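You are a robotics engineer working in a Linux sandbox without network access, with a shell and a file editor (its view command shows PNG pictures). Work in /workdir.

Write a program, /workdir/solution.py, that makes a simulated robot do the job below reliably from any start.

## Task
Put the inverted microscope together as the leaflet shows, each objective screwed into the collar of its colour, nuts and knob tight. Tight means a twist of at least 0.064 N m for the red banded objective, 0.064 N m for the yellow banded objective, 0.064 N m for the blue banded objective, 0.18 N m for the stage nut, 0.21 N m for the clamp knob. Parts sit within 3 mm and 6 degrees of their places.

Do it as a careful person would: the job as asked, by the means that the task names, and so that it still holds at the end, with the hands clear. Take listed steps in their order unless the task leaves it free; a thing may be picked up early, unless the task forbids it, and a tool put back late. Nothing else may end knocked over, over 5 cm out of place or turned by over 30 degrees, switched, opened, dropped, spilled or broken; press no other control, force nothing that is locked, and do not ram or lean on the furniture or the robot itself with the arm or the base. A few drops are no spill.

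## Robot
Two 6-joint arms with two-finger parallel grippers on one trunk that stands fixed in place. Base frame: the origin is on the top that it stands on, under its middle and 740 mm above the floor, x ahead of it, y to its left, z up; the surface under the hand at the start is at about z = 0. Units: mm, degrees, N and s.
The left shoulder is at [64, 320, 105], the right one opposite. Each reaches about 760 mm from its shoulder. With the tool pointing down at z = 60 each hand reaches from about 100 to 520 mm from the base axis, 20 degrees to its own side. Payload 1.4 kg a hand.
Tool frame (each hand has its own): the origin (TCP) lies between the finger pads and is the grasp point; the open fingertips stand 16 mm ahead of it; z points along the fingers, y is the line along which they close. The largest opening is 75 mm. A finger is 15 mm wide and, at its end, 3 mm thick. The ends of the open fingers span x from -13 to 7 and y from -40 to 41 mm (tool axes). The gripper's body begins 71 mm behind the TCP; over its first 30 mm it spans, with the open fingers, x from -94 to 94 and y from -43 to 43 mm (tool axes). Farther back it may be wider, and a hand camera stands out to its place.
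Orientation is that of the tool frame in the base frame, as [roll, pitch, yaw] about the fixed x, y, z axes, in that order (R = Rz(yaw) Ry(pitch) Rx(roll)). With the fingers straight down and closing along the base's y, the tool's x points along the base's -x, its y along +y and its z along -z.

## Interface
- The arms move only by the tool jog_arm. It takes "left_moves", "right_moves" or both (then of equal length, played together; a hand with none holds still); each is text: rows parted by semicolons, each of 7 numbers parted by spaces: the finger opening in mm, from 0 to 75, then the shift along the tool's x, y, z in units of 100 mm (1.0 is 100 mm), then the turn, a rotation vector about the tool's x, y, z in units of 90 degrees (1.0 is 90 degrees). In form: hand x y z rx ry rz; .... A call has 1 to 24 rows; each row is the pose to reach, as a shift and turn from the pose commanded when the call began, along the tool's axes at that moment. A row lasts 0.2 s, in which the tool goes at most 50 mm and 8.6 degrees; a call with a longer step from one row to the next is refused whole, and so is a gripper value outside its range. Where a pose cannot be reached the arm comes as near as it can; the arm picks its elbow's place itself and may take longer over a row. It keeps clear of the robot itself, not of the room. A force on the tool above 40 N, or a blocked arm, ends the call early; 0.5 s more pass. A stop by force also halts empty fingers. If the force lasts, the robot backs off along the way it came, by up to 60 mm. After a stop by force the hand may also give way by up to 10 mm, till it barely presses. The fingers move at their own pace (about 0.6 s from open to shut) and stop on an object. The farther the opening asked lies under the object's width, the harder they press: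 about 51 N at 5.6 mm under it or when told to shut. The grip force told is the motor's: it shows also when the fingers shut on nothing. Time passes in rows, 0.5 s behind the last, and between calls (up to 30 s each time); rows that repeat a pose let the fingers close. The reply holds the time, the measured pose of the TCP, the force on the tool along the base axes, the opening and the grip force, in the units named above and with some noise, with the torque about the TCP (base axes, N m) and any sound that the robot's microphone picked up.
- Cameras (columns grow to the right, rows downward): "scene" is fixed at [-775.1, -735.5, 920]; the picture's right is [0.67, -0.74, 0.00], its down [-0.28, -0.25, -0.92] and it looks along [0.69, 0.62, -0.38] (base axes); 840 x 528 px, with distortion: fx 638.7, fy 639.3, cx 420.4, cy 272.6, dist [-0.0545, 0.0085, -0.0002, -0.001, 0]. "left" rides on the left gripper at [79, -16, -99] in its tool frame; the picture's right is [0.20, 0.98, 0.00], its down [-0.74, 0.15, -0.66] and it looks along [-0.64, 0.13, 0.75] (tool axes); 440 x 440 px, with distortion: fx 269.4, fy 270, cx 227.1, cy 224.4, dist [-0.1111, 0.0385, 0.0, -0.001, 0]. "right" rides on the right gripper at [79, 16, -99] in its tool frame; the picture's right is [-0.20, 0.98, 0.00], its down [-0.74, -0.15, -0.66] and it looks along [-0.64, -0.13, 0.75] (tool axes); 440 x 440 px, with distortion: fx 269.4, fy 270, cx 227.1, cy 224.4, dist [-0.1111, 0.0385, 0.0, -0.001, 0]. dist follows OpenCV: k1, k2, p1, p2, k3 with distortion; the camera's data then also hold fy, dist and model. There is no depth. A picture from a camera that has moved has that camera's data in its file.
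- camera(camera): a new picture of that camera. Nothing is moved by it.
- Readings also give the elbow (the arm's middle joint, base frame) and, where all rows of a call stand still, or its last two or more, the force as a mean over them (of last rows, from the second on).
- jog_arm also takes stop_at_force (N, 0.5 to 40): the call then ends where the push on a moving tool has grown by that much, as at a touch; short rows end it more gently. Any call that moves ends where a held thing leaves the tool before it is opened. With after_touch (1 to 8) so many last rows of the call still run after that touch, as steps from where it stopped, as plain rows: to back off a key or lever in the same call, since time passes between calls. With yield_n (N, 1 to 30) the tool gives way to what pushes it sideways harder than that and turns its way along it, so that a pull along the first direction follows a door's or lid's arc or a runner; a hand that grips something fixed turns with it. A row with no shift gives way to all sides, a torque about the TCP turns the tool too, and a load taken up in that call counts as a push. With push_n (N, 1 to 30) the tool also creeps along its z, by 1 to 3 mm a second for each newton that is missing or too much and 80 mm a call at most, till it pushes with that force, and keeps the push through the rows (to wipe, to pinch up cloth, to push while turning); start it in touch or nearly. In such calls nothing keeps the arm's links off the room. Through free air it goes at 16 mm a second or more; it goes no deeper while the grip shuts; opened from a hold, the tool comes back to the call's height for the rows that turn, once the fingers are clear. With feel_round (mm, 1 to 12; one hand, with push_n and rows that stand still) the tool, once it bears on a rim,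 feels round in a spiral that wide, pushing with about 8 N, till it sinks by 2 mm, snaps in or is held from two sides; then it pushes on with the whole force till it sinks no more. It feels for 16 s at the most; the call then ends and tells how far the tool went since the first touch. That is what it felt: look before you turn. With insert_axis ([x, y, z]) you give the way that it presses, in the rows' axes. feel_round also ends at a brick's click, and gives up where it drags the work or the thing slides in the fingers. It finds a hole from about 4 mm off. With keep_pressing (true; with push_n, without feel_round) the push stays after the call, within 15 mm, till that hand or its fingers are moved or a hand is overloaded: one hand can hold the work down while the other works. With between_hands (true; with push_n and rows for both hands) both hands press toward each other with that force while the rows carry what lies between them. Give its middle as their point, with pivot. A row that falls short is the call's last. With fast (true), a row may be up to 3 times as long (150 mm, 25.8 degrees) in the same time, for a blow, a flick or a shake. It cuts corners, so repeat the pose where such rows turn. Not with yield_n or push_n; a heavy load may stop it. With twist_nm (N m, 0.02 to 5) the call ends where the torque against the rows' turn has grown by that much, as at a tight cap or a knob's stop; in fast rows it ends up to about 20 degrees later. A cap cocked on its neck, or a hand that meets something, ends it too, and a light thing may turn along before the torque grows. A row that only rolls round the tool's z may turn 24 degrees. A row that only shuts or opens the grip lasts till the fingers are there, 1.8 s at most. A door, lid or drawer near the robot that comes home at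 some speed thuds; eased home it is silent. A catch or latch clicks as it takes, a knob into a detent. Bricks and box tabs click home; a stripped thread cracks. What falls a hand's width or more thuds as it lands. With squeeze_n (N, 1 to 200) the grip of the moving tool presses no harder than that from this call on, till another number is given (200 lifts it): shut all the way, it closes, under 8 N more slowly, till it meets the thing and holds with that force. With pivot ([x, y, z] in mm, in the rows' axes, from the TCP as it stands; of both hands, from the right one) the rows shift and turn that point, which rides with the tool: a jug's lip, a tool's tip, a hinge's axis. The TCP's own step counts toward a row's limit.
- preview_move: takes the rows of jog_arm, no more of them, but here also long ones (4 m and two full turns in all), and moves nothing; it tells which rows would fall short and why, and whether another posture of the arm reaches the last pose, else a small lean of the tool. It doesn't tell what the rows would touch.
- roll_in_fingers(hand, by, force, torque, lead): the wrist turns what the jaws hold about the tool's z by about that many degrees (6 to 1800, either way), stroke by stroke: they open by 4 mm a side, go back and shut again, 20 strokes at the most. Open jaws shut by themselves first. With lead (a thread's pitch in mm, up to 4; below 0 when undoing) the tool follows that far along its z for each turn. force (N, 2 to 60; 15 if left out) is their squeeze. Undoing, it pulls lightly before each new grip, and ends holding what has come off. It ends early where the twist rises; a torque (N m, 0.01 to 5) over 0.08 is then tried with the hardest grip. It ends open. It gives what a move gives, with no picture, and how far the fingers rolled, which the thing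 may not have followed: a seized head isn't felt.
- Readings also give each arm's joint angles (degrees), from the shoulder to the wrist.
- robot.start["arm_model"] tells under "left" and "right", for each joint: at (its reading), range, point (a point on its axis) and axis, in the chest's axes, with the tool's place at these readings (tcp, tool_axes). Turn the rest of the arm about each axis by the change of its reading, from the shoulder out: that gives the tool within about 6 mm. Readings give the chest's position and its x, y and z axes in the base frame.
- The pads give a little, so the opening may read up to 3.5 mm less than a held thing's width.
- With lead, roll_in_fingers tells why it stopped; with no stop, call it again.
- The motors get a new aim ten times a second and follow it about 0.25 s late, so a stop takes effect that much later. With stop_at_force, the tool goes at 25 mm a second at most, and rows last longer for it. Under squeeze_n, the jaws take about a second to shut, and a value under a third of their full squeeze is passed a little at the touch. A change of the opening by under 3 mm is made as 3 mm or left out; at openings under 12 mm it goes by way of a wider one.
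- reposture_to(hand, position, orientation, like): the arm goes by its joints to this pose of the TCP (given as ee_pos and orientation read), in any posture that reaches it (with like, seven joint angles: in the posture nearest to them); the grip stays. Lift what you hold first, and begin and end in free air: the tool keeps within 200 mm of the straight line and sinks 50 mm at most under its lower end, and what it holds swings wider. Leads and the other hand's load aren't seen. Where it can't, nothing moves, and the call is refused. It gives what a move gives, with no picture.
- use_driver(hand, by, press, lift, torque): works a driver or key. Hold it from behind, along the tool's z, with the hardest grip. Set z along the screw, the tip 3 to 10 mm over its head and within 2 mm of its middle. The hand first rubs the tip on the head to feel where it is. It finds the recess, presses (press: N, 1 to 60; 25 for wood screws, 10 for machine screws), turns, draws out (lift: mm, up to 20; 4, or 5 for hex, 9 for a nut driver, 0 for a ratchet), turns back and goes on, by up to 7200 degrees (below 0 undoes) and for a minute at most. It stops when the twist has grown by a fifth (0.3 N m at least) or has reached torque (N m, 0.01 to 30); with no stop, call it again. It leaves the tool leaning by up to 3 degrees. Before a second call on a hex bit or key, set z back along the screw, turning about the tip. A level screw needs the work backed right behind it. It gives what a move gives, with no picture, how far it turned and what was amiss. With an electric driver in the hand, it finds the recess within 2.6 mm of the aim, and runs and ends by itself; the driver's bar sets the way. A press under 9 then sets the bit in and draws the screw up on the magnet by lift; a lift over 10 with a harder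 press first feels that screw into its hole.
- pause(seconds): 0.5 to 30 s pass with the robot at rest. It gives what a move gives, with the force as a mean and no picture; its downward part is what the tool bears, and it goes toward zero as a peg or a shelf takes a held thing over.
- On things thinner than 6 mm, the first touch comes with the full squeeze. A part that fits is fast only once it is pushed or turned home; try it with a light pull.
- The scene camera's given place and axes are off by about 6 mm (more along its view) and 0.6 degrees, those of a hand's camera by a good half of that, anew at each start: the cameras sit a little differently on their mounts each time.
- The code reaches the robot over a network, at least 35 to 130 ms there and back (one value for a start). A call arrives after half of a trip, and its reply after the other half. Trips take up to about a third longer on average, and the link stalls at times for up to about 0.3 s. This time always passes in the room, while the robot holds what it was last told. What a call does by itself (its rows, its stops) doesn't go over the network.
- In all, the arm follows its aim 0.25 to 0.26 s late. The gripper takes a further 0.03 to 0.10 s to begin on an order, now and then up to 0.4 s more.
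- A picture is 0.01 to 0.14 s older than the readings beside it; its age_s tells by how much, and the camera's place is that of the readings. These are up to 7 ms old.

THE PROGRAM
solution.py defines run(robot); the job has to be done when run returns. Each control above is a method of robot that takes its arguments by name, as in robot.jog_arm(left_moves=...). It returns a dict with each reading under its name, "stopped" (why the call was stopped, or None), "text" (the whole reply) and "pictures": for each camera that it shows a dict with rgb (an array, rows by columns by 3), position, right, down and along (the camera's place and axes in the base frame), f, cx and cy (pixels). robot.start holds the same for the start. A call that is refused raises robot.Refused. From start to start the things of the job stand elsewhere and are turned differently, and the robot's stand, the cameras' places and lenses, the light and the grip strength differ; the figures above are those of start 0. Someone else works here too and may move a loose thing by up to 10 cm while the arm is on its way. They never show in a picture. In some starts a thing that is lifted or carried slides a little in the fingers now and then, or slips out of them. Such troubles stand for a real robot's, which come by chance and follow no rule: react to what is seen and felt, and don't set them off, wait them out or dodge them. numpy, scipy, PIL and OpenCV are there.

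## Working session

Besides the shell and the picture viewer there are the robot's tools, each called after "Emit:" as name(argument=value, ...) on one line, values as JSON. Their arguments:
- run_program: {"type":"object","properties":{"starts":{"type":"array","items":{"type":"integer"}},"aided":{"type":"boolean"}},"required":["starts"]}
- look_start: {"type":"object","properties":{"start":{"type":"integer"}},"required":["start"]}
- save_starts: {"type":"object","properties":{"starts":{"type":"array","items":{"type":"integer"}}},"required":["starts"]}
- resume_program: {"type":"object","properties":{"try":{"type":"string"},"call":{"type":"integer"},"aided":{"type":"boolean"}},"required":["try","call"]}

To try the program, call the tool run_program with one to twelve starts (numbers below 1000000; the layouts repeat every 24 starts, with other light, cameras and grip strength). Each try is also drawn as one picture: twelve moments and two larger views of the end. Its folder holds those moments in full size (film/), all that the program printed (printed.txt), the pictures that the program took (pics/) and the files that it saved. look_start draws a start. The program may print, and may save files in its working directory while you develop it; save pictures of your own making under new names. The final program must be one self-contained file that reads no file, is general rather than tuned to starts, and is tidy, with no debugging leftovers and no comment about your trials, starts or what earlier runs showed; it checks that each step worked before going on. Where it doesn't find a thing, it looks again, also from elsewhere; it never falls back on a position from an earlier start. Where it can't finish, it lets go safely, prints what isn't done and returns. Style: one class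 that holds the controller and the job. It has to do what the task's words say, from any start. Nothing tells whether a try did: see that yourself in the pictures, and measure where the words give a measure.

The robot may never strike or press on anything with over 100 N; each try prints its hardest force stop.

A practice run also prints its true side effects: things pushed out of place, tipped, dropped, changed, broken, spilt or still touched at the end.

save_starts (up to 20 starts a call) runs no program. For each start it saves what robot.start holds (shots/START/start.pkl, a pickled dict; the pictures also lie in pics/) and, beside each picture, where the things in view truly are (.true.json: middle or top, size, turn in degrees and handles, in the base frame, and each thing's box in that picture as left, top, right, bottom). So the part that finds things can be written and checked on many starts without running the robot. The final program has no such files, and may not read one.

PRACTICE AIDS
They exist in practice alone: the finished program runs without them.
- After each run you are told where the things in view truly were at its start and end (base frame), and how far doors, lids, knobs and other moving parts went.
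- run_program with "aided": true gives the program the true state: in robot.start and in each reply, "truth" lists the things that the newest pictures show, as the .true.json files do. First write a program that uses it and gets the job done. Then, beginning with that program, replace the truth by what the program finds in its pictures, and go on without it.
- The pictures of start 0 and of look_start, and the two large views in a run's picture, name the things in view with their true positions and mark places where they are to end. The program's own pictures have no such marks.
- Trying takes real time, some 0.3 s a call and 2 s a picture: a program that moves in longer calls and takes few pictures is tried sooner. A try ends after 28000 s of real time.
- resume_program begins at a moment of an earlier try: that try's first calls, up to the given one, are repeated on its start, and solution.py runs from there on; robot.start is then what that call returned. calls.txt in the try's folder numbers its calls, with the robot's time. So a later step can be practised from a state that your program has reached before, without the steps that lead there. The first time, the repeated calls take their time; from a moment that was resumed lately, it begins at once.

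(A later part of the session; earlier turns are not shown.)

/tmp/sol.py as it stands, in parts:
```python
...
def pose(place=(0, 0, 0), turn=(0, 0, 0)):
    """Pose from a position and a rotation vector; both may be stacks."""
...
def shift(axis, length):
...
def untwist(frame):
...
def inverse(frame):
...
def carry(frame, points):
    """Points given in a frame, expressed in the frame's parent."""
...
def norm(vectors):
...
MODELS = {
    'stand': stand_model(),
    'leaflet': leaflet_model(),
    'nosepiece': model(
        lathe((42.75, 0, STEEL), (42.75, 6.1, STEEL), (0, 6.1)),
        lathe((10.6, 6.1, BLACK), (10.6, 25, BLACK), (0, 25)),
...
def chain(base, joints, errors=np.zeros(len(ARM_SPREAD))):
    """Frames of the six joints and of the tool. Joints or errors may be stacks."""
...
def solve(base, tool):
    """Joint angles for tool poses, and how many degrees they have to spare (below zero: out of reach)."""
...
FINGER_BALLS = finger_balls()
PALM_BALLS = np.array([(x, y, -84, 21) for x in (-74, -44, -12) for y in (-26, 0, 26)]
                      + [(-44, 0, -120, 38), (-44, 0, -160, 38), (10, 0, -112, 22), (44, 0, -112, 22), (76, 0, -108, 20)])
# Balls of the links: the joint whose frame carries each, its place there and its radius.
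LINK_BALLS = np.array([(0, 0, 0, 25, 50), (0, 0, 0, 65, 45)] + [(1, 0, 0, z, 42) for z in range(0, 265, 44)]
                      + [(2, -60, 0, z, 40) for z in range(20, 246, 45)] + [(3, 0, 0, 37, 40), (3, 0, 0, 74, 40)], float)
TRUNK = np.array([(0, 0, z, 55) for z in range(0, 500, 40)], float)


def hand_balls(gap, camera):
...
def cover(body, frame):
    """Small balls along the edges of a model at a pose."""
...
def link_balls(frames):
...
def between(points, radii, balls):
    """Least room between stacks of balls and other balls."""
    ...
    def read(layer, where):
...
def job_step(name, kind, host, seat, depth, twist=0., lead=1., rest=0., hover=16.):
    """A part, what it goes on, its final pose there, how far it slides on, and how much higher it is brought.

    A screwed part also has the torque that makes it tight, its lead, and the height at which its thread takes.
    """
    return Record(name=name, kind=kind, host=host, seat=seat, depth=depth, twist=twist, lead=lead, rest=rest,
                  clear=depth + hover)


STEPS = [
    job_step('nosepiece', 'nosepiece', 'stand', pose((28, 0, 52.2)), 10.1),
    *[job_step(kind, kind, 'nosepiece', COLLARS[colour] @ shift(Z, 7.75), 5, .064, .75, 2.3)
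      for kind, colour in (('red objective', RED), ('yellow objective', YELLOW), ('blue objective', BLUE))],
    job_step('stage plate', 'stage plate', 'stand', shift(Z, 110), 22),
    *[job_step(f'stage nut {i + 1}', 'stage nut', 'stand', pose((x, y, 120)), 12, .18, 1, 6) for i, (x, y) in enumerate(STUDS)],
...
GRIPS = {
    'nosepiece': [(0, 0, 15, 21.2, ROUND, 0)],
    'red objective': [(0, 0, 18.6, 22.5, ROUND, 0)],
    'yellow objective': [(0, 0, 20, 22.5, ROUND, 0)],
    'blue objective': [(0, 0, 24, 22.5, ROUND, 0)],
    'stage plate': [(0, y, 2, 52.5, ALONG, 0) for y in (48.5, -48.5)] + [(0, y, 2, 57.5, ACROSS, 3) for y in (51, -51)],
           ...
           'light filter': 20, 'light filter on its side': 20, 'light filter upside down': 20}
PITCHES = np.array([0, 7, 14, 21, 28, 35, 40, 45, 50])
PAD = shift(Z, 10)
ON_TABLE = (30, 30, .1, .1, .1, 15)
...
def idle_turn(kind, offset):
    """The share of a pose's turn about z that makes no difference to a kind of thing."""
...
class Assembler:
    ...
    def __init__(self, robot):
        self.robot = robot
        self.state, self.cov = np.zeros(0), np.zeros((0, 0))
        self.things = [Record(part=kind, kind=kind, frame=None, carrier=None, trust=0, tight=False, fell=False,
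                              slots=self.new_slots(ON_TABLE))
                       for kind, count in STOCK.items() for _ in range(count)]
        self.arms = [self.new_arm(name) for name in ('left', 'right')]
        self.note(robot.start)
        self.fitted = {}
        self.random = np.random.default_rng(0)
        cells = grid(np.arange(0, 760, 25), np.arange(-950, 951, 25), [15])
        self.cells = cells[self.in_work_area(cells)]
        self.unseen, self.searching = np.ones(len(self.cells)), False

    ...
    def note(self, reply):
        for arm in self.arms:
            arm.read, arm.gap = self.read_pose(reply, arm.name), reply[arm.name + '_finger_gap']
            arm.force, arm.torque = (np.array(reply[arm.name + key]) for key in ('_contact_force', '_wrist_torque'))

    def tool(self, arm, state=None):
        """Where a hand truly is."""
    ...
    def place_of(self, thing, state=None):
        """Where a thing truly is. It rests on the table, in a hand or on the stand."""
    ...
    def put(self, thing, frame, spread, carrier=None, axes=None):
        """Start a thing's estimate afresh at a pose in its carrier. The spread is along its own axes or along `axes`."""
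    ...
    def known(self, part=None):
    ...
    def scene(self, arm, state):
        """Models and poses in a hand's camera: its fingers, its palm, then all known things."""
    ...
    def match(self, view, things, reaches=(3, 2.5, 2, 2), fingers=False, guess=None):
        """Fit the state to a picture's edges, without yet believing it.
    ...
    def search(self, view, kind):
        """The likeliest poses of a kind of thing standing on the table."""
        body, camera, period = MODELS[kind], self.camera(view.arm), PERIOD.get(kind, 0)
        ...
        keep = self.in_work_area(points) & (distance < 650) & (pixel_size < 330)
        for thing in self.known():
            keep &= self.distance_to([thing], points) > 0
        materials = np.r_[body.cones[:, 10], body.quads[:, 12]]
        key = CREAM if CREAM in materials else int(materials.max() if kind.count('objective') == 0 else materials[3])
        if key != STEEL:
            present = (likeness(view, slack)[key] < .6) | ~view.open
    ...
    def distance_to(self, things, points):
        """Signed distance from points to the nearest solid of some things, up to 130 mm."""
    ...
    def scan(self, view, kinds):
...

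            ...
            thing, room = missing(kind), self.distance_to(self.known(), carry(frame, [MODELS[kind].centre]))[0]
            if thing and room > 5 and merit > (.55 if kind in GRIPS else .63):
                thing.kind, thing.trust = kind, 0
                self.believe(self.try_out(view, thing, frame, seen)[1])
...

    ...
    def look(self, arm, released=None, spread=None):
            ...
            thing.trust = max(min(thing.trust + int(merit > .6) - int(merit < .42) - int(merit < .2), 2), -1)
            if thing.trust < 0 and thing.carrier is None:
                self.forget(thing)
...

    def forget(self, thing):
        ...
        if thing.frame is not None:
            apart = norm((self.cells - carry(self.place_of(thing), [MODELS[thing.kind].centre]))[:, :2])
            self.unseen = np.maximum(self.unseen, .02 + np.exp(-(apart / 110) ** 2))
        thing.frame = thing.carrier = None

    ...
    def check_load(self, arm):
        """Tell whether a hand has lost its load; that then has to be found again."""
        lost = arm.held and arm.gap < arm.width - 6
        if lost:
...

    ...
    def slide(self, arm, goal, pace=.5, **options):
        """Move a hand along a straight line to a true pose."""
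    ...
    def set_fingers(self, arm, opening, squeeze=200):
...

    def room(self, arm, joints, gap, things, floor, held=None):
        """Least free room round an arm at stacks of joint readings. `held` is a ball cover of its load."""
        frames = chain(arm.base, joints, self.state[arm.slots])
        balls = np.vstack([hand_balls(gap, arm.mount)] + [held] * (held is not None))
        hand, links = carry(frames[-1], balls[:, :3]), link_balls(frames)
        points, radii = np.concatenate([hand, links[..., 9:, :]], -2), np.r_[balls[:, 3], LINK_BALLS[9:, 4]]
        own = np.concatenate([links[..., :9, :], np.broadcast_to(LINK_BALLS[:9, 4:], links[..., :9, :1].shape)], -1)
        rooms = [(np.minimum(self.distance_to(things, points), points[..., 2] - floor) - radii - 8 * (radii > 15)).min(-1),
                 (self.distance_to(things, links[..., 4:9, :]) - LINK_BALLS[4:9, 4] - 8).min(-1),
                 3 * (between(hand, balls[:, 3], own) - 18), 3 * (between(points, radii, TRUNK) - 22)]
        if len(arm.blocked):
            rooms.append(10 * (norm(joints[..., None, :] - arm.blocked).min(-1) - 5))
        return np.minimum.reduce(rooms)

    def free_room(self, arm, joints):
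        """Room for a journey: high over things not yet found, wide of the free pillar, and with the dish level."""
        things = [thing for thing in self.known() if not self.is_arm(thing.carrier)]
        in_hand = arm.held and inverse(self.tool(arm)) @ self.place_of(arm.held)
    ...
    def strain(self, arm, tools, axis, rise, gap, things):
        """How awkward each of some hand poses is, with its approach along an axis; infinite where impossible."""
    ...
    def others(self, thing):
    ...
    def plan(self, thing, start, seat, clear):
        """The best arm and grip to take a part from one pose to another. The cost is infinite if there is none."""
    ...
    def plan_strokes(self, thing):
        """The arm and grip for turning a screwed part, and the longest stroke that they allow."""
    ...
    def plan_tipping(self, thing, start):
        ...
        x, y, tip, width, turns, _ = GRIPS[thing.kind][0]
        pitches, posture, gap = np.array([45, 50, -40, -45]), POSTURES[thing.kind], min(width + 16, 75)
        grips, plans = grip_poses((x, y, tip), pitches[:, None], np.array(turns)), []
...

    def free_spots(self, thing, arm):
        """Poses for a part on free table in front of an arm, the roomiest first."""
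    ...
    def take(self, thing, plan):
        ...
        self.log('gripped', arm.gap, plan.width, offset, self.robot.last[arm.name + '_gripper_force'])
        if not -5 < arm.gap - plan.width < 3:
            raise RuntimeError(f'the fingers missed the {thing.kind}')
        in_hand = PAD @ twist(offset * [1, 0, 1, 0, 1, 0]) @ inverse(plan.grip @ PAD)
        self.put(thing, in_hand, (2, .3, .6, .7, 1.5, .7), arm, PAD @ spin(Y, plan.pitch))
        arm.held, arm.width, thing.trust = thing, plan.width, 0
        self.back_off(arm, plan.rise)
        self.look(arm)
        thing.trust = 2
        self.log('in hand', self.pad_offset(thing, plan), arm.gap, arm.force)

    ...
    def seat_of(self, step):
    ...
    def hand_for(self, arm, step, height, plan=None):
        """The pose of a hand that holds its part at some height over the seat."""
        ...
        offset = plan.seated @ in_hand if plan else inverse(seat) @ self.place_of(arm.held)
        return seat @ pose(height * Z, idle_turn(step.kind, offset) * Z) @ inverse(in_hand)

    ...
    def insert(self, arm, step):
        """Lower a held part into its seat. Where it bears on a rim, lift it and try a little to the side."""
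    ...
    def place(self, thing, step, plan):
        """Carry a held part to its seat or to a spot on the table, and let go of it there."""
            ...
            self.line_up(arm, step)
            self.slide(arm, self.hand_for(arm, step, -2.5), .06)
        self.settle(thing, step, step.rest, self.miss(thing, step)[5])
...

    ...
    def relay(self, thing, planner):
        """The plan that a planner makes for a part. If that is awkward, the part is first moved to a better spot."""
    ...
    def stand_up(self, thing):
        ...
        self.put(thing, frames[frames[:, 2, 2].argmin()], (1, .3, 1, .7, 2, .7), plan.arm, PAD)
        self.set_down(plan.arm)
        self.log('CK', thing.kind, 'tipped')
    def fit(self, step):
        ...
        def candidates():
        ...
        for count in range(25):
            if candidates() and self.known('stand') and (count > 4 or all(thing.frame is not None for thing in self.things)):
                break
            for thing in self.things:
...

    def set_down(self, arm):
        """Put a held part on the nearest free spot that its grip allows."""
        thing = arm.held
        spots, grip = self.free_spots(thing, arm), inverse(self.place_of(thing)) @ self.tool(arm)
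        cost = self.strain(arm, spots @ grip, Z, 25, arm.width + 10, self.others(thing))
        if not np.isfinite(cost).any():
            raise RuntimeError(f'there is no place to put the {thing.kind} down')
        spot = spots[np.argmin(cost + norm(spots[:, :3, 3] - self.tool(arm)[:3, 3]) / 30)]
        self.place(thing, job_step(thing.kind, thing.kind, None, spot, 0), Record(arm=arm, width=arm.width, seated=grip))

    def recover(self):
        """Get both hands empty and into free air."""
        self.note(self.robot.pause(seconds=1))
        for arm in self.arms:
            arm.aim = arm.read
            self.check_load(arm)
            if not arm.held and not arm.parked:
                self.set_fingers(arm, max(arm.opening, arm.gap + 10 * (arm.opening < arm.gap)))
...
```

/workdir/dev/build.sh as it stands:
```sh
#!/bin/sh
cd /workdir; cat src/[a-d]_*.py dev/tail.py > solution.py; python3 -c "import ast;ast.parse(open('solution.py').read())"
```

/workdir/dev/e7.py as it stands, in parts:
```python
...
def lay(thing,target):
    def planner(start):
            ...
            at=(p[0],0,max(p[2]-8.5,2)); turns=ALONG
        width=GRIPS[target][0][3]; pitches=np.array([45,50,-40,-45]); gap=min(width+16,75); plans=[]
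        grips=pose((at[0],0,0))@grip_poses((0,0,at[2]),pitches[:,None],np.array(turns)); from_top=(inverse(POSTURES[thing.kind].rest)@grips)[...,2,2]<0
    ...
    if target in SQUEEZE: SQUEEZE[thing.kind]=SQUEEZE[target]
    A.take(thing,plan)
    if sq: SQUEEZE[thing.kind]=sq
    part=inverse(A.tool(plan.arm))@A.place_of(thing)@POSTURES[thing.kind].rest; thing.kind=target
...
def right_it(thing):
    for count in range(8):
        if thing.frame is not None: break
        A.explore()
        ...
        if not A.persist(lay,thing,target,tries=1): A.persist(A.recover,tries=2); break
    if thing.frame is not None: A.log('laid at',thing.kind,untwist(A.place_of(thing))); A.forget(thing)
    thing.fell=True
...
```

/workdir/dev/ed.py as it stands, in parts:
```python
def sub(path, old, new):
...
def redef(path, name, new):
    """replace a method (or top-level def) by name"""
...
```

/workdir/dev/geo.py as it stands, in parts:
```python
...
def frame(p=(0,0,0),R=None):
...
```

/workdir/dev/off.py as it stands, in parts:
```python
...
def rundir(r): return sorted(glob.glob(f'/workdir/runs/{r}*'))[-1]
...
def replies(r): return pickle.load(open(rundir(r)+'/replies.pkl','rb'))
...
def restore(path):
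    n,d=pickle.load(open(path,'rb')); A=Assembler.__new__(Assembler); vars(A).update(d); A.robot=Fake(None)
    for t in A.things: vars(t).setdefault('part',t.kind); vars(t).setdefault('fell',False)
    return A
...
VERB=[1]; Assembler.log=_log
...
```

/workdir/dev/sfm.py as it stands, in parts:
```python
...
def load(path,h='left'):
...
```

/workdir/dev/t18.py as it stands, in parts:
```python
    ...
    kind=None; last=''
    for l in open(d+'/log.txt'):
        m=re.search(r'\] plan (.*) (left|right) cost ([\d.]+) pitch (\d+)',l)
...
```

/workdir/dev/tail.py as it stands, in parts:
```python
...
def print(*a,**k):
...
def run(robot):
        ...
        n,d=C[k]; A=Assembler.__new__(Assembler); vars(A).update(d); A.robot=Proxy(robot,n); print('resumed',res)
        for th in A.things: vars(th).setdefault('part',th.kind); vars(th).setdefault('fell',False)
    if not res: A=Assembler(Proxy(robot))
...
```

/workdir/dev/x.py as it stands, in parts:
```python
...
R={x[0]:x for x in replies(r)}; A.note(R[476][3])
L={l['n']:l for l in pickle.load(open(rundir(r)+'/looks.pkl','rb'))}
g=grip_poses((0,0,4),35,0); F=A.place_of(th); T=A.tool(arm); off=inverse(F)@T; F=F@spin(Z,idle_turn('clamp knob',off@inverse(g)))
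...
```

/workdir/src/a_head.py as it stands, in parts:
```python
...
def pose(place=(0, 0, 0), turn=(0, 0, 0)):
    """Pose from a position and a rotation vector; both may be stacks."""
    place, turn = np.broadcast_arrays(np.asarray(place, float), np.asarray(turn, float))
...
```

View /workdir/v/a.png

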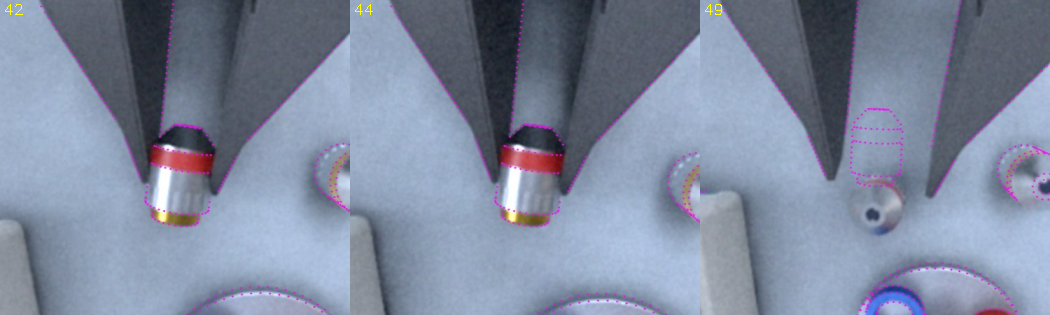

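```bash
cd /workdir/dev; cat > t21.py <<'E'
from off import *
import re
for s in (0,1,2,6,7,8):
    r=f'033_start{s}'; R={x[0]:x for x in replies(r)}
    for l in open(rundir(r)+'/log.txt'):
        m=re.match(r'\[(\d+) .*CK (.*) brought',l)
        if m: name=m[2]; n0=int(m[1])
        m=re.match(r'\[(\d+) .*lined \[(.*)\]',l)
        if m:
            n=int(m[1]); A=restore(rundir(r)+f'/ck/{n0}.pkl'); arm=[a for a in A.arms if a.held][0]; L=[x for x in pickle.load(open(rundir(r)+'/looks.pkl','rb')) if x['n']==n][0]
            z=float(m[2].split()[2]); nxt=R[n+1][3]; dz=nxt[arm.name+'_ee_pos'][2]-L['read'][2,3]; T=L['tool']
            print(s,n,name,'pitch',round(np.degrees(-np.arcsin(T[2,0]))),'ytilt',round(np.degrees(np.arcsin(T[2,1])),1),'tcp z',round(T[2,3]+dz,1),'part z',round(z+dz,1),'F',nxt[arm.name+'_contact_force'],solve(arm.base,L['read'])[0].round())
E
python3 t21.py; grep -h " plan .*\(side\|edge\|upside\)" ../runs/033*/log.txt | cut -c1-120
```

```text
0 102 light filter on its side pitch 50 ytilt -0.3 tcp z 21.0 part z -0.5 F [-0.1, 0.3, 2.7] [ 41. -23. 159.   0. -10.  10.]
0 119 light filter on its side pitch 0 ytilt -0.1 tcp z 21.9 part z 0.1 F [0.3, 1.3, 10.2] [ 49.  -5. 132.  58.   0.  95.]
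2 36 condenser on its side pitch -36 ytilt 0.2 tcp z 28.4 part z 0.4 F [0.7, -3.4, 1.5] [ 99.  32.  95.  64. -33. -68.]
2 55 condenser on its side pitch 9 ytilt 0.1 tcp z 26.4 part z -0.8 F [0.1, 1.2, 7.3] [-44.  -6. 130.  46.   2. -28.]
2 75 condenser upside down pitch -53 ytilt 0.1 tcp z 42.9 part z 8.3 F [-13.8, -1.4, 26.4] [106.  18. 130.  64. -42. -46.]
2 155 lamp housing on its side pitch -45 ytilt -0.1 tcp z 33.1 part z 0.6 F [0.7, -3.0, 1.1] [  99.   36.   92.   43.  -44. -100.]
2 173 lamp housing on its side pitch 0 ytilt -0.3 tcp z 30.4 part z 0.3 F [1.7, 3.4, 8.5] [ 34.  33.  80.  64.   0. -61.]
2 192 lamp housing upside down pitch -45 ytilt -0.4 tcp z 53.6 part z 17.8 F [1.2, -1.3, 3.8] [105.  18. 121.  70. -34. -44.]
2 224 light filter on its side pitch -39 ytilt 0.1 tcp z 32.1 part z 8.4 F [0.4, 0.1, 0.3] [-89. -19. 157.  38.  38.  89.]
2 231 light filter on its side pitch -34 ytilt 0.0 tcp z 27.5 part z -3.6 F [0.3, -2.0, 0.4] [-59.  13. 123.  34.  32. 102.]
6 45 yellow objective on its side pitch -46 ytilt -1.2 tcp z 30.0 part z 13.1 F [-5.7, 2.2, 25.1] [ 91.  40.  91.  55. -44. -78.]
6 66 yellow objective pitch 49 ytilt 0.6 tcp z 28.3 part z 0.2 F [-0.4, -0.7, 3.2] [ 87.  -0. 135.   1. -23.  28.]
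6 172 stage nut on its side pitch -44 ytilt -0.2 tcp z 27.5 part z 9.2 F [-1.7, -0.7, 16.0] [-48.  39.  92.  57.  44.  79.]
7 44 red objective on its side pitch -46 ytilt -0.8 tcp z 27.4 part z 9.0 F [-6.9, 9.2, 33.8] [112.  15. 132.  57. -37. -52.]
7 82 stage nut on its side pitch -45 ytilt -0.7 tcp z 25.9 part z 9.2 F [-1.3, 6.5, 27.5] [  5.  27. 113.  44. -44. -82.]
7 114 lamp pillar on its side pitch -48 ytilt -0.0 tcp z 31.9 part z 13.4 F [6.0, -9.1, 25.5] [ 101.   36.   98.   33.  -44. -105.]
7 137 lamp pillar pitch -45 ytilt 0.5 tcp z 119.5 part z -0.4 F [-0.5, 0.5, 0.2] [  98.   27.   87.   53.  -42. -106.]
8 54 eyepiece on its side pitch -43 ytilt -2.1 tcp z 27.8 part z 7.3 F [-2.5, 0.4, 10.8] [ 98.  41.  88.  46. -44. -95.]
8 74 eyepiece pitch -45 ytilt 0.7 tcp z 43.3 part z 1.4 F [0.3, -2.5, 1.9] [ 97.  33.  97.  63. -45. -73.]
8 97 dish ring on its side pitch -45 ytilt 0.5 tcp z 36.3 part z 0.6 F [0.4, -1.5, 1.6] [ 85.  13. 131.  61. -39. -54.]
8 158 lamp housing on its side pitch -39 ytilt 0.5 tcp z 33.1 part z 0.7 F [-0.8, 0.4, 1.2] [ 48.  40.  86.  66. -39. -74.]
8 179 lamp housing pitch 51 ytilt 0.5 tcp z 38.5 part z -0.5 F [-0.7, 0.3, 0.7] [ 38.  19. 111.   4. -27.  24.]
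[40 112s] plan eyecup upside down left cost 15.44 pitch 45 width 32.8 [ 44.   9. 128.   4.  21. -21.]
[49 135s] plan eyecup upside down left cost 15.71 pitch 45 width 32.8 [ 44.   9. 128.   4.  21. -21.]
[58 152s] plan eyecup upside down left cost 14.5 pitch 50 width 32.8 [ 45.   6. 135.  -7.  18. -15.]
[68 170s] plan eyecup upside down left cost 14.86 pitch 50 width 32.8 [ 45.   6. 135.  -8.  18. -14.]
[107 252s] plan light filter on its side right cost 56.29 pitch 0 width 31.6 [ 35.  20. 106.  60.  -0.  10.]
[124 284s] plan light filter on its side right cost 24.91 pitch -40 width 31.6 [ 23.  14. 132.  57.  36.  64.]
[41 104s] plan condenser on its side left cost 18.55 pitch 7 width 39.7 [ 81.  19. 102.  56.   7. -92.]
[60 144s] plan condenser on its side left cost 11.67 pitch 45 width 29.5 [-70. -40. 159.  26.  31. -43.]
[98 240s] plan condenser on its side left cost 33.67 pitch 0 width 39.7 [-61.  20. 103.  55.  -2. 104.]
[110 284s] plan condenser upside down left cost 11.87 pitch 45 width 29.5 [ 81. -30. 151.  34. -40.  56.]
[118 306s] plan condenser upside down left cost 11.67 pitch 45 width 29.5 [ 80. -32. 152.  33. -39.  52.]
[124 317s] plan condenser upside down left cost 12.28 pitch -40 width 29.5 [ 98.   1. 141.  50. -38. -70.]
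[160 390s] plan lamp housing on its side left cost 34.67 pitch 0 width 49.5 [  84.   39.   71.   67.    0. -113.]
[178 421s] plan lamp housing on its side left cost 13.05 pitch 45 width 49.5 [ 13.  21. 105.  41.  44. -77.]
[52 135s] plan yellow objective on its side left cost 12.7 pitch -40 width 22.5 [ 88.  41.  87.  56. -37. -80.]
[89 209s] plan eyecup on its side right cost 80.35 pitch 28 width 38 [ 74.  31.  87.  65.  28. -97.]
[110 282s] plan eyecup on its side right cost 24.44 pitch -40 width 38 [-129.   17.  127.   58.   32.   50.]
[128 342s] plan eyecup on its side right cost 24.8 pitch -40 width 38 [-97.  32. 101.  43.  38.  90.]
[141 382s] plan eyecup on its side right cost 24.76 pitch -40 width 38 [-97.  30. 104.  43.  38.  89.]
[88 227s] plan stage nut on its side left cost 25.86 pitch 14 width 26 [-33.  34.  86.  63.   6.  61.]
[122 308s] plan lamp pillar on its side left cost 11.76 pitch 45 width 32 [ 91.  30.  96.  30. -38.  58.]
[61 163s] plan eyepiece on its side left cost 13.05 pitch 45 width 29.7 [ 91.  39.  79.  51. -45.  76.]
[130 346s] plan dish ring on its side right cost 47.34 pitch 7 width 58 [-25.  34.  79.  63.   6. -61.]
[166 442s] plan lamp housing on its side left cost 20.54 pitch -40 width 49.5 [ 48.  40.  87.  63. -40. -74.]
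```

```bash
cd /workdir; python3 - <<'E'
import cv2,glob
fs=sorted(glob.glob('runs/033_start7/film/*')); print(fs[:14])
a=cv2.imread('start0/pics/000_scene.png'); cv2.imwrite('v/a.png',cv2.resize(a[150:400,120:620],None,fx=2,fy=2,interpolation=cv2.INTER_CUBIC))
E
```

```text
['runs/033_start7/film/00_0s.png', 'runs/033_start7/film/01_18s.png', 'runs/033_start7/film/02_54s.png', 'runs/033_start7/film/03_80s.png', 'runs/033_start7/film/04_98s.png', 'runs/033_start7/film/05_122s.png', 'runs/033_start7/film/06_146s.png', 'runs/033_start7/film/07_179s.png', 'runs/033_start7/film/08_217s.png', 'runs/033_start7/film/09_271s.png', 'runs/033_start7/film/10_324s.png', 'runs/033_start7/film/11_362s.png']
```

View /workdir/v/a.png

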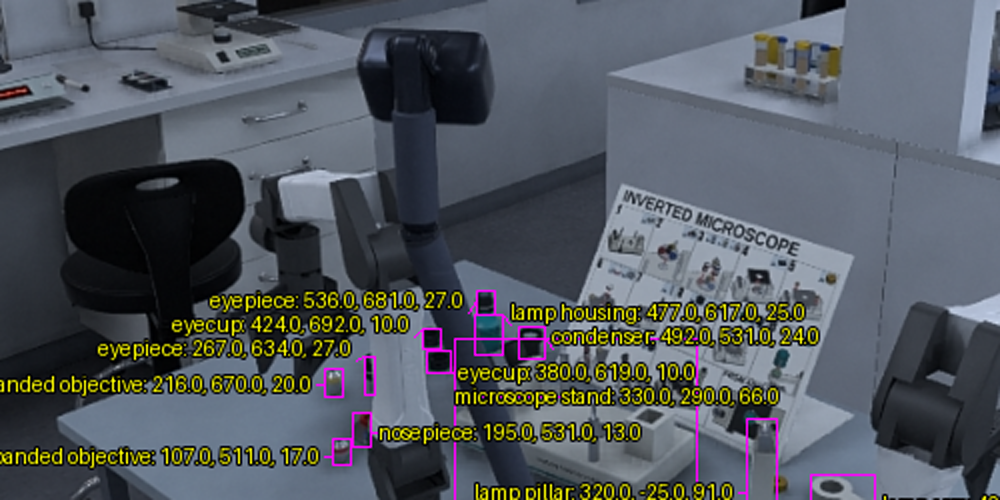

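```bash
cd /workdir; python3 - <<'E'
import cv2,glob,json,numpy as np,sys
sys.path.insert(0,'dev')
f=sorted(glob.glob('runs/033_start7/film/*'))[-1]; a=cv2.imread(f); print(a.shape)
d=json.load(open('start0/pics/000_scene.json')); print({k:d[k] for k in d if k in('position','f','cx','cy')})
import pickle
g=sorted(glob.glob('shots/*/pics/*scene.png'))[0]; a=cv2.imread(g); d=json.load(open(g[:-4]+'.json'))
R=np.array([d['right'],d['down'],d['along']]); K=np.array([[d['f'],0,d['cx']],[0,d['fy'],d['cy']],[0,0,1]])
def P(p): return cv2.projectPoints(np.array(p,float)-d['position'],cv2.Rodrigues(R)[0],np.zeros(3),K,np.array(d['dist']))[0][:,0]
x0,y0,s=240,330,3
im=cv2.resize(np.clip(a[y0:528,x0:620]*1.8,0,255).astype('uint8'),None,fx=s,fy=s,interpolation=cv2.INTER_CUBIC)
for x in (-50,0,50,100,150):
    for y in range(-400,501,100):
        u=(P([[x,y,0]])[0]-[x0,y0])*s; cv2.circle(im,tuple(u.astype(int)),2,(0,255,255) if x==100 else (255,0,255),-1)
        if x==-50: cv2.putText(im,str(y),tuple(u.astype(int)+[-30,12]),0,.4,(0,255,0))
cv2.imwrite('v/a.png',im)
E
```

```text
(400, 640, 3)
{'position': [-775.1, -735.5, 920.0], 'f': 638.7, 'cx': 420.4, 'cy': 272.6}
```

View /workdir/v/a.png

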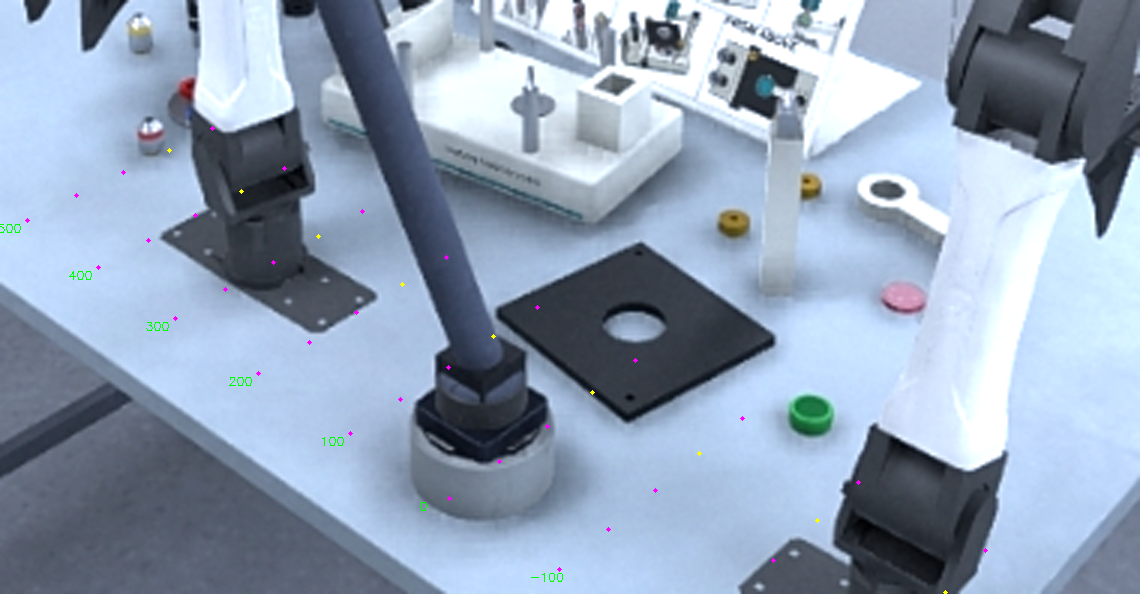

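```bash
cd /workdir; cat > dev/p3.py <<'E'
from ed import *
sub('a',"""PALM_BALLS = np.array([(x, y, -84, 21) for x in (-74, -44, -12) for y in (-26, 0, 26)]
""","""PALM_BALLS = np.array([(x, y, -84, 21) for x in (-74, -44, -12) for y in (-26, 0, 26)]
                      + [(-90, y, -62, 7) for y in (-30, -10, 10, 30)]
""")
sub('a',"""TRUNK = np.array([(0, 0, z, 55) for z in range(0, 500, 40)], float)
""","""TRUNK = np.array([(0, 0, z, 55) for z in range(0, 500, 40)], float)
FOOT_PLATE = np.array([(0, 70, 0, 45), (0, -70, 0, 45)], float)
""")
redef('c','room','''
    def room(self, arm, joints, gap, things, floor, held=None):
        """Least free room round an arm at stacks of joint readings. `held` is a ball cover of its load."""
        frames = chain(arm.base, joints, self.state[arm.slots])
        balls = np.vstack([hand_balls(gap, arm.mount)] + [held] * (held is not None))
        hand, links = carry(frames[-1], balls[:, :3]), link_balls(frames)
        points, radii = np.concatenate([hand, links[..., 9:, :]], -2), np.r_[balls[:, 3], LINK_BALLS[9:, 4]]
        own = np.concatenate([links[..., :9, :], np.broadcast_to(LINK_BALLS[:9, 4:], links[..., :9, :1].shape)], -1)
        fixed = np.vstack([TRUNK] + [FOOT_PLATE + [*other.base[:3, 3], 0] for other in self.arms])
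        over_floor = points[..., 2] - floor - 8 * np.r_[(balls[:, 2] < -60) & (balls[:, 3] > 1), LINK_BALLS[9:, 4] > 0]
        rooms = [(np.minimum(self.distance_to(things, points) - 8 * (radii > 15), over_floor) - radii).min(-1),
                 (self.distance_to(things, links[..., 4:9, :]) - LINK_BALLS[4:9, 4] - 8).min(-1),
                 3 * (between(hand, balls[:, 3], own) - 18), 3 * (between(points, radii, fixed) - 22)]
        if len(arm.blocked):
            rooms.append(10 * (norm(joints[..., None, :] - arm.blocked).min(-1) - 5))
        return np.minimum.reduce(rooms)
''')
# search gating
sub('b',"""        for thing in self.known():
            keep &= self.distance_to([thing], points) > 0
""","""        for thing in self.known():
            keep &= self.distance_to([thing], points) > 0
        for stand in self.known('stand'):
            keep &= norm(points - self.place_of(stand)[:3, 3]) < 630
""")
sub('b',"""            if thing and room > 5 and merit > (.55 if kind in GRIPS else .63):
""","""            astray = thing and thing.last is not None and norm((frame[:3, 3] - thing.last)[:2]) > 250
            if thing and room > 5 and merit > (.55 if kind in GRIPS and not astray else .63):
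""")
sub('b',"""            apart = norm((self.cells - carry(self.place_of(thing), [MODELS[thing.kind].centre]))[:, :2])
""","""            centre = carry(self.place_of(thing), [MODELS[thing.kind].centre])[0]
            thing.last = centre if thing.proven else thing.last
            apart = norm((self.cells - centre)[:, :2])
""")
sub('b',"""            if thing.trust < 0 and thing.carrier is None:""","""            thing.proven |= thing.trust > 1
            if thing.trust < 0 and thing.carrier is None:""")
sub('b',"thing.kind, thing.trust = kind, 0","thing.kind, thing.trust, thing.proven = kind, 0, False")
sub('b',"""trust=0, tight=False, fell=False,
                              slots""","""trust=0, proven=False, last=None, fell=False,
                              tight=False, slots""")
sub('d',"        thing.trust = 2\n","        thing.trust, thing.proven = 2, True\n")
sub('d',"""            if candidates() and self.known('stand') and (count > 4 or all(thing.frame is not None for thing in self.things)):
""","""            settled = all(thing.frame is not None for thing in self.things) and any(thing.trust > 0 for thing in candidates())
            if candidates() and self.known('stand') and (settled or count > 4):
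""")
# tilt when setting down
sub('b',"""                  clear=depth + hover)""","""                  clear=depth + hover, tilt=np.eye(4))""")
sub('d',"idle_turn(step.kind, offset) * Z) @ inverse(in_hand)","idle_turn(step.kind, offset) * Z) @ step.tilt @ inverse(in_hand)")
redef('d','set_down','''
    def set_down(self, arm):
        """Put a held part on the nearest free spot that its grip allows, as level as it allows."""
        thing = arm.held
        spots, grip = self.free_spots(thing, arm), inverse(self.place_of(thing)) @ self.tool(arm)
        for angle in sorted(range(-60, 61, 5), key=abs):
            tilt = pose(turn=angle * grip[:3, 1])
            tilt = shift(Z, max(0, -cover(MODELS[thing.kind], tilt)[:, 2].min())) @ tilt
            cost = self.strain(arm, spots @ tilt @ grip, Z, 25, arm.width + 10, self.others(thing))
            if np.isfinite(cost).any():
                spot = spots[np.argmin(cost + norm(spots[:, :3, 3] - self.tool(arm)[:3, 3]) / 30)]
                step = job_step(thing.kind, thing.kind, None, spot, 0)
                step.tilt = tilt
                self.log('set down', angle, cost.min())
                return self.place(thing, step, Record(arm=arm, width=arm.width, seated=grip))
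        raise RuntimeError(f'there is no place to put the {thing.kind} down')
''')
sub('d',"np.array([45, 50, -40, -45])","np.array([50, 45, -35, -40])")
sub('d',"self.slide(arm, self.hand_for(arm, step, -2.5), .06)","self.slide(arm, self.hand_for(arm, step, -2.5), .06, stop_at_force=15)")
# squashy parts
sub('d',"""        if not -5 < arm.gap - plan.width < 3:
""","""        if not -5 - SQUASH.get(thing.kind, 0) < arm.gap - plan.width < 3:
            self.set_fingers(arm, plan.gap)
""")
sub('c',"lost = arm.held and arm.gap < arm.width - 6","lost = arm.held and arm.gap < arm.least_gap")
sub('d',"        arm.held, arm.width, thing.trust = thing, plan.width, 0\n","        arm.held, arm.width, thing.trust = thing, plan.width, 0\n        arm.least_gap = plan.width - 6 - SQUASH.get(thing.kind, 0)\n")
sub('b',"PITCHES = np","SQUASH = {'eyecup on its side': 24, 'eyecup upside down': 19}\nPITCHES = np")
E
cd dev; python3 p3.py; cd ..
sed -i "s/vars(t).setdefault('fell',False)/vars(t).setdefault('fell',False); vars(t).setdefault('last',None); vars(t).setdefault('proven',t.trust>1)/" dev/off.py
sed -i "s/vars(th).setdefault('fell',False)/vars(th).setdefault('fell',False); vars(th).setdefault('last',None); vars(th).setdefault('proven',th.trust>1)\n        for a in A.arms: vars(a).setdefault('least_gap',getattr(a,'width',0)-6)/" dev/tail.py
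cat > dev/t22.py <<'E'
from off import *
import re
VERB[0]=0
for r in sys.argv[1:]:
    d=rundir(r); L=open(d+'/log.txt').read(); out=[]
    for m in re.finditer(r'\[(\d+) \d+s\] (?:plan (.*) (left|right) cost ([\d.]+) pitch (\d+)|strokes (left|right) ([\d.]+) pitch (\d+) stroke (\d+))',L):
        if not os.path.exists(f'{d}/ck/{m[1]}.pkl'): continue
        A=restore(f'{d}/ck/{m[1]}.pkl'); st=next(s for s in STEPS if s.name not in A.fitted)
        c=[t for t in A.known(st.kind) if not any(t is x for x in A.fitted.values())]
        if not c or any(a.held for a in A.arms): continue
        th=max(c,key=lambda t:(t.carrier is not None,t.trust))
        if m[2]==st.kind:
            p=A.plan(th,A.place_of(th),A.seat_of(st),st.clear)
            if abs(p.cost-float(m[4]))>1: out.append(f'{st.name} {m[3][0]}{m[4]}/{m[5]}->{p.arm.name[0]}{p.cost:.0f}/{p.pitch}')
        elif m[6] and f'[{m[1]} ' in L and not re.search(rf'\[{m[1]} \d+s\] plan',L):
            p=A.plan_strokes(th)
            if abs(p.cost-float(m[7]))>1: out.append(f'S {st.name} {m[7]}/{m[9]}->{p.cost:.0f}/{p.stroke}')
    print(r,out)
E
cd dev; time python3 t22.py 032_start{6,9,10,11,12,14}
```

```text
032_start6 []
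032_start9 ['lamp pillar l32.72/50->linf/0', 'lamp arm l30.95/40->linf/0']
032_start10 []
032_start11 ['lamp arm l32.6/40->linf/0']
032_start12 []
032_start14 []
real	0m27.255s
user	0m23.542s
sys	0m1.170s
```

```bash
cd /workdir/dev; grep -n "plan lamp \(arm\|pillar\)" ../runs/032_start{9,11}/log.txt | cut -c1-140; grep -A12 -m1 "plan lamp arm" ../runs/032_start11/log.txt | cut -c1-190; cat > t23.py <<'E'
from off import *
import re
for r,name in (('032_start9','lamp arm'),('032_start11','lamp arm'),('032_start9','lamp pillar')):
  d=rundir(r); L=open(d+'/log.txt').read()
  for m in re.finditer(rf'\[(\d+) \d+s\] plan {name} left.*\[(.*)\]',L):
    if not os.path.exists(f'{d}/ck/{m[1]}.pkl'): continue
    A=restore(f'{d}/ck/{m[1]}.pkl'); st=[s for s in STEPS if s.name==name][0]; th=A.known(name)[0]; arm=A.arms[0]
    j=np.array(m[2].split(),float); links=link_balls(chain(arm.base,j,A.state[arm.slots]))
    print(r,m[1],untwist(A.place_of(th)),'links',(A.distance_to(A.others(th),links)-LINK_BALLS[:,4]).round()[3:12])
    A.take=lambda t,p: print('take',p.arm.name,p.cost,p.pitch); A.place=lambda t,s,p: A.put(t,s.seat,ON_TABLE); t0=time.time()
    try: p=A.relay(th,lambda s:A.plan(th,s,A.seat_of(st),st.clear)); print('then',p.arm.name,p.cost,p.pitch,p.width,time.time()-t0)
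    except RuntimeError as e: print(e)
    break
E
python3 t23.py
```

```text
../runs/032_start9/log.txt:427:[486 1050s] plan lamp pillar left cost 32.72 pitch 50 width 32 [-53.  35.  72.  33. -24.  21.]
../runs/032_start9/log.txt:442:[502 1088s] plan lamp pillar left cost 32.13 pitch 50 width 32 [-53.  32.  75.  32. -24.  21.]
../runs/032_start9/log.txt:457:[522 1137s] plan lamp pillar left cost 25.07 pitch 40 width 26 [ 85. -21. 128.  43. -18.  25.]
../runs/032_start9/log.txt:483:[549 1187s] plan lamp arm left cost 30.95 pitch 40 width 22.6 [-38.  50.  62.  38. -21.  27.]
../runs/032_start9/log.txt:499:[567 1220s] plan lamp arm left cost 25.89 pitch 50 width 35.7 [-54.   7. 133.  -4.  10.  -9.]
../runs/032_start11/log.txt:421:[481 1029s] plan lamp pillar right cost 51.55 pitch 45 width 32 [ 10.   1. 110.  48.  41. -60.]
../runs/032_start11/log.txt:451:[513 1094s] plan lamp arm left cost 32.6 pitch 40 width 22.6 [-38.  53.  56.  42. -27.  41.]
../runs/032_start11/log.txt:463:[523 1123s] plan lamp arm left cost 34.29 pitch 40 width 22.6 [-38.  53.  56.  42. -27.  41.]
../runs/032_start11/log.txt:471:[526 1131s] plan lamp arm left cost 31.49 pitch 40 width 22.6 [-38.  53.  56.  42. -27.  41.]
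../runs/032_start11/log.txt:479:[529 1140s] plan lamp arm left cost 32.4 pitch 40 width 22.6 [-38.  53.  56.  42. -27.  41.]
../runs/032_start11/log.txt:487:[532 1148s] plan lamp arm left cost 30.17 pitch 40 width 22.6 [-38.  53.  56.  42. -27.  41.]
../runs/032_start11/log.txt:495:[535 1157s] plan lamp arm left cost 32.56 pitch 40 width 22.6 [-38.  53.  56.  42. -27.  41.]
[513 1094s] plan lamp arm left cost 32.6 pitch 40 width 22.6 [-38.  53.  56.  42. -27.  41.]
[513 1094s] travel right [[ 65.  29.  43.  58.  18. -20.] [-29. -15.  94.  77.  -3.   0.]] 1 [32.12 82.  ] 20
[515 1105s] travel left [[ 94. -14.  93.  79.   3.   1.] [-16.  16.  63.  71. -24.  37.] [-37.  54.  39.  58. -27.  41.]] 64 [82.   29.22] 20
   [518] TEXT ['the left upper arm leant on something, up to 38 N', 'hardest press of base, trunk or arm so far: 38 N']
[519 1115s] look left 85/99 s10 arm79
   [520] TEXT ['the left upper arm leant on something, up to 43 N', 'hardest press of base, trunk or arm so far: 43 N', 'stops so far: 1', 'stopped in row 5 (left hand): the arm was blocked 
[520 1118s] CK TROUBLE the fingers met something beside the lamp arm
Trouble: the fingers met something beside the lamp arm.
   [521] TEXT ['the left upper arm leant on something, up to 13 N', 'hardest press of base, trunk or arm so far: 43 N', 'stops so far: 1']
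   [522] TEXT ['the left upper arm leant on something, up to 12 N', 'hardest press of base, trunk or arm so far: 43 N', 'stops so far: 1']
   [523] TEXT ['the left upper arm leant on something, up to 12 N', 'hardest press of base, trunk or arm so far: 43 N', 'stops so far: 1']
[523 1123s] relay [ 315.03  -19.09    0.     -0.     -0.   -134.02] 29.94
[523 1123s] plan lamp arm left cost 34.29 pitch 40 width 22.6 [-38.  53.  56.  42. -27.  41.]
032_start9 549 [ 498.96 -142.45    0.02    0.03   -0.19  -73.74] links [67. 48. 35. 46. 27. 18. 54. 48. 63.]
relay [ 317.46  -24.71    0.     -0.     -0.   -132.81] inf 25.82
take left 33.93922533911985 40
CK lamp arm relayed
then left 25.81697343098103 50 35.7 4.1476686000823975
032_start11 513 [ 486.18 -142.62   -0.09    0.27   -0.27  -84.52] links [ 30.  15.  10.  15.  -8. -11.  46.  59.  85.]
relay [ 305.2   -40.61    0.     -0.     -0.   -126.89] inf 31.21
take right 43.43292352905206 14
CK lamp arm relayed
then left 31.208560987585034 50 35.7 4.061174392700195
032_start9 486 [ 352.74 -184.46   -0.09    0.02   -0.01   94.77] links [83. 75. 78. 88. 88. 88. 90. 90. 90.]
relay [128.77 640.82   0.     0.     0.   -32.29] inf 24.57
take left 32.715151088483246 50
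CK lamp pillar relayed
then left 24.567585918055382 40 26 6.822236776351929
```

```bash
cd /workdir; sed -i "s/pitches=np.array(\[45,50,-40,-45\])/pitches=np.array([50,45,-35,-40])/; s/    if thing.frame is not None: A.log('laid at'/    if any(a.held for a in A.arms): break\n    if thing.frame is not None: A.log('laid at'/; s/        if thing.frame is not None: break/        if thing.frame is not None and (thing.trust>0 or count>4): break/" dev/e7.py
python3 - <<'E'
s=open('/workdir/dev/e7.py').read()
s=s.replace("    A.take(thing,plan)\n    if sq","    SQUASH['eyecup']=24\n    A.take(thing,plan)\n    if sq")
open('/workdir/dev/e7.py','w').write(s)
E
rm -rf dev/lock; mkdir dev/lock; cp dev/e7.py dev/script.py; dev/build.sh
cat > dev/F <<'E'
#!/bin/sh
for d in /workdir/runs/$1*; do echo "## $d"; awk '/CK survey/{f=1} f' $d/log.txt | grep -E "===|TROUBLE|FOUND|laid|tipped|relay |set down|stopped in|reach|thud|Error|inspected" | sed 's/^ *\[\([0-9]*\)[ 0-9s]*\]/\1/; s/ on its side/~/g; s/ upside down/^/g; s/inspected \[ *\([^ ]*\) *\([^ ]*\).*\]/insp \1 \2/' | awk '{k=$0; sub(/^[0-9]+/,"",k); if(k!=p) print; p=k}' | cut -c1-${W:-100} | tr '\n' '|' | sed 's/|\([0-9]* === case\)/\n\1/g'; echo; done
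E
chmod +x dev/F
```

```text
(no output)
```

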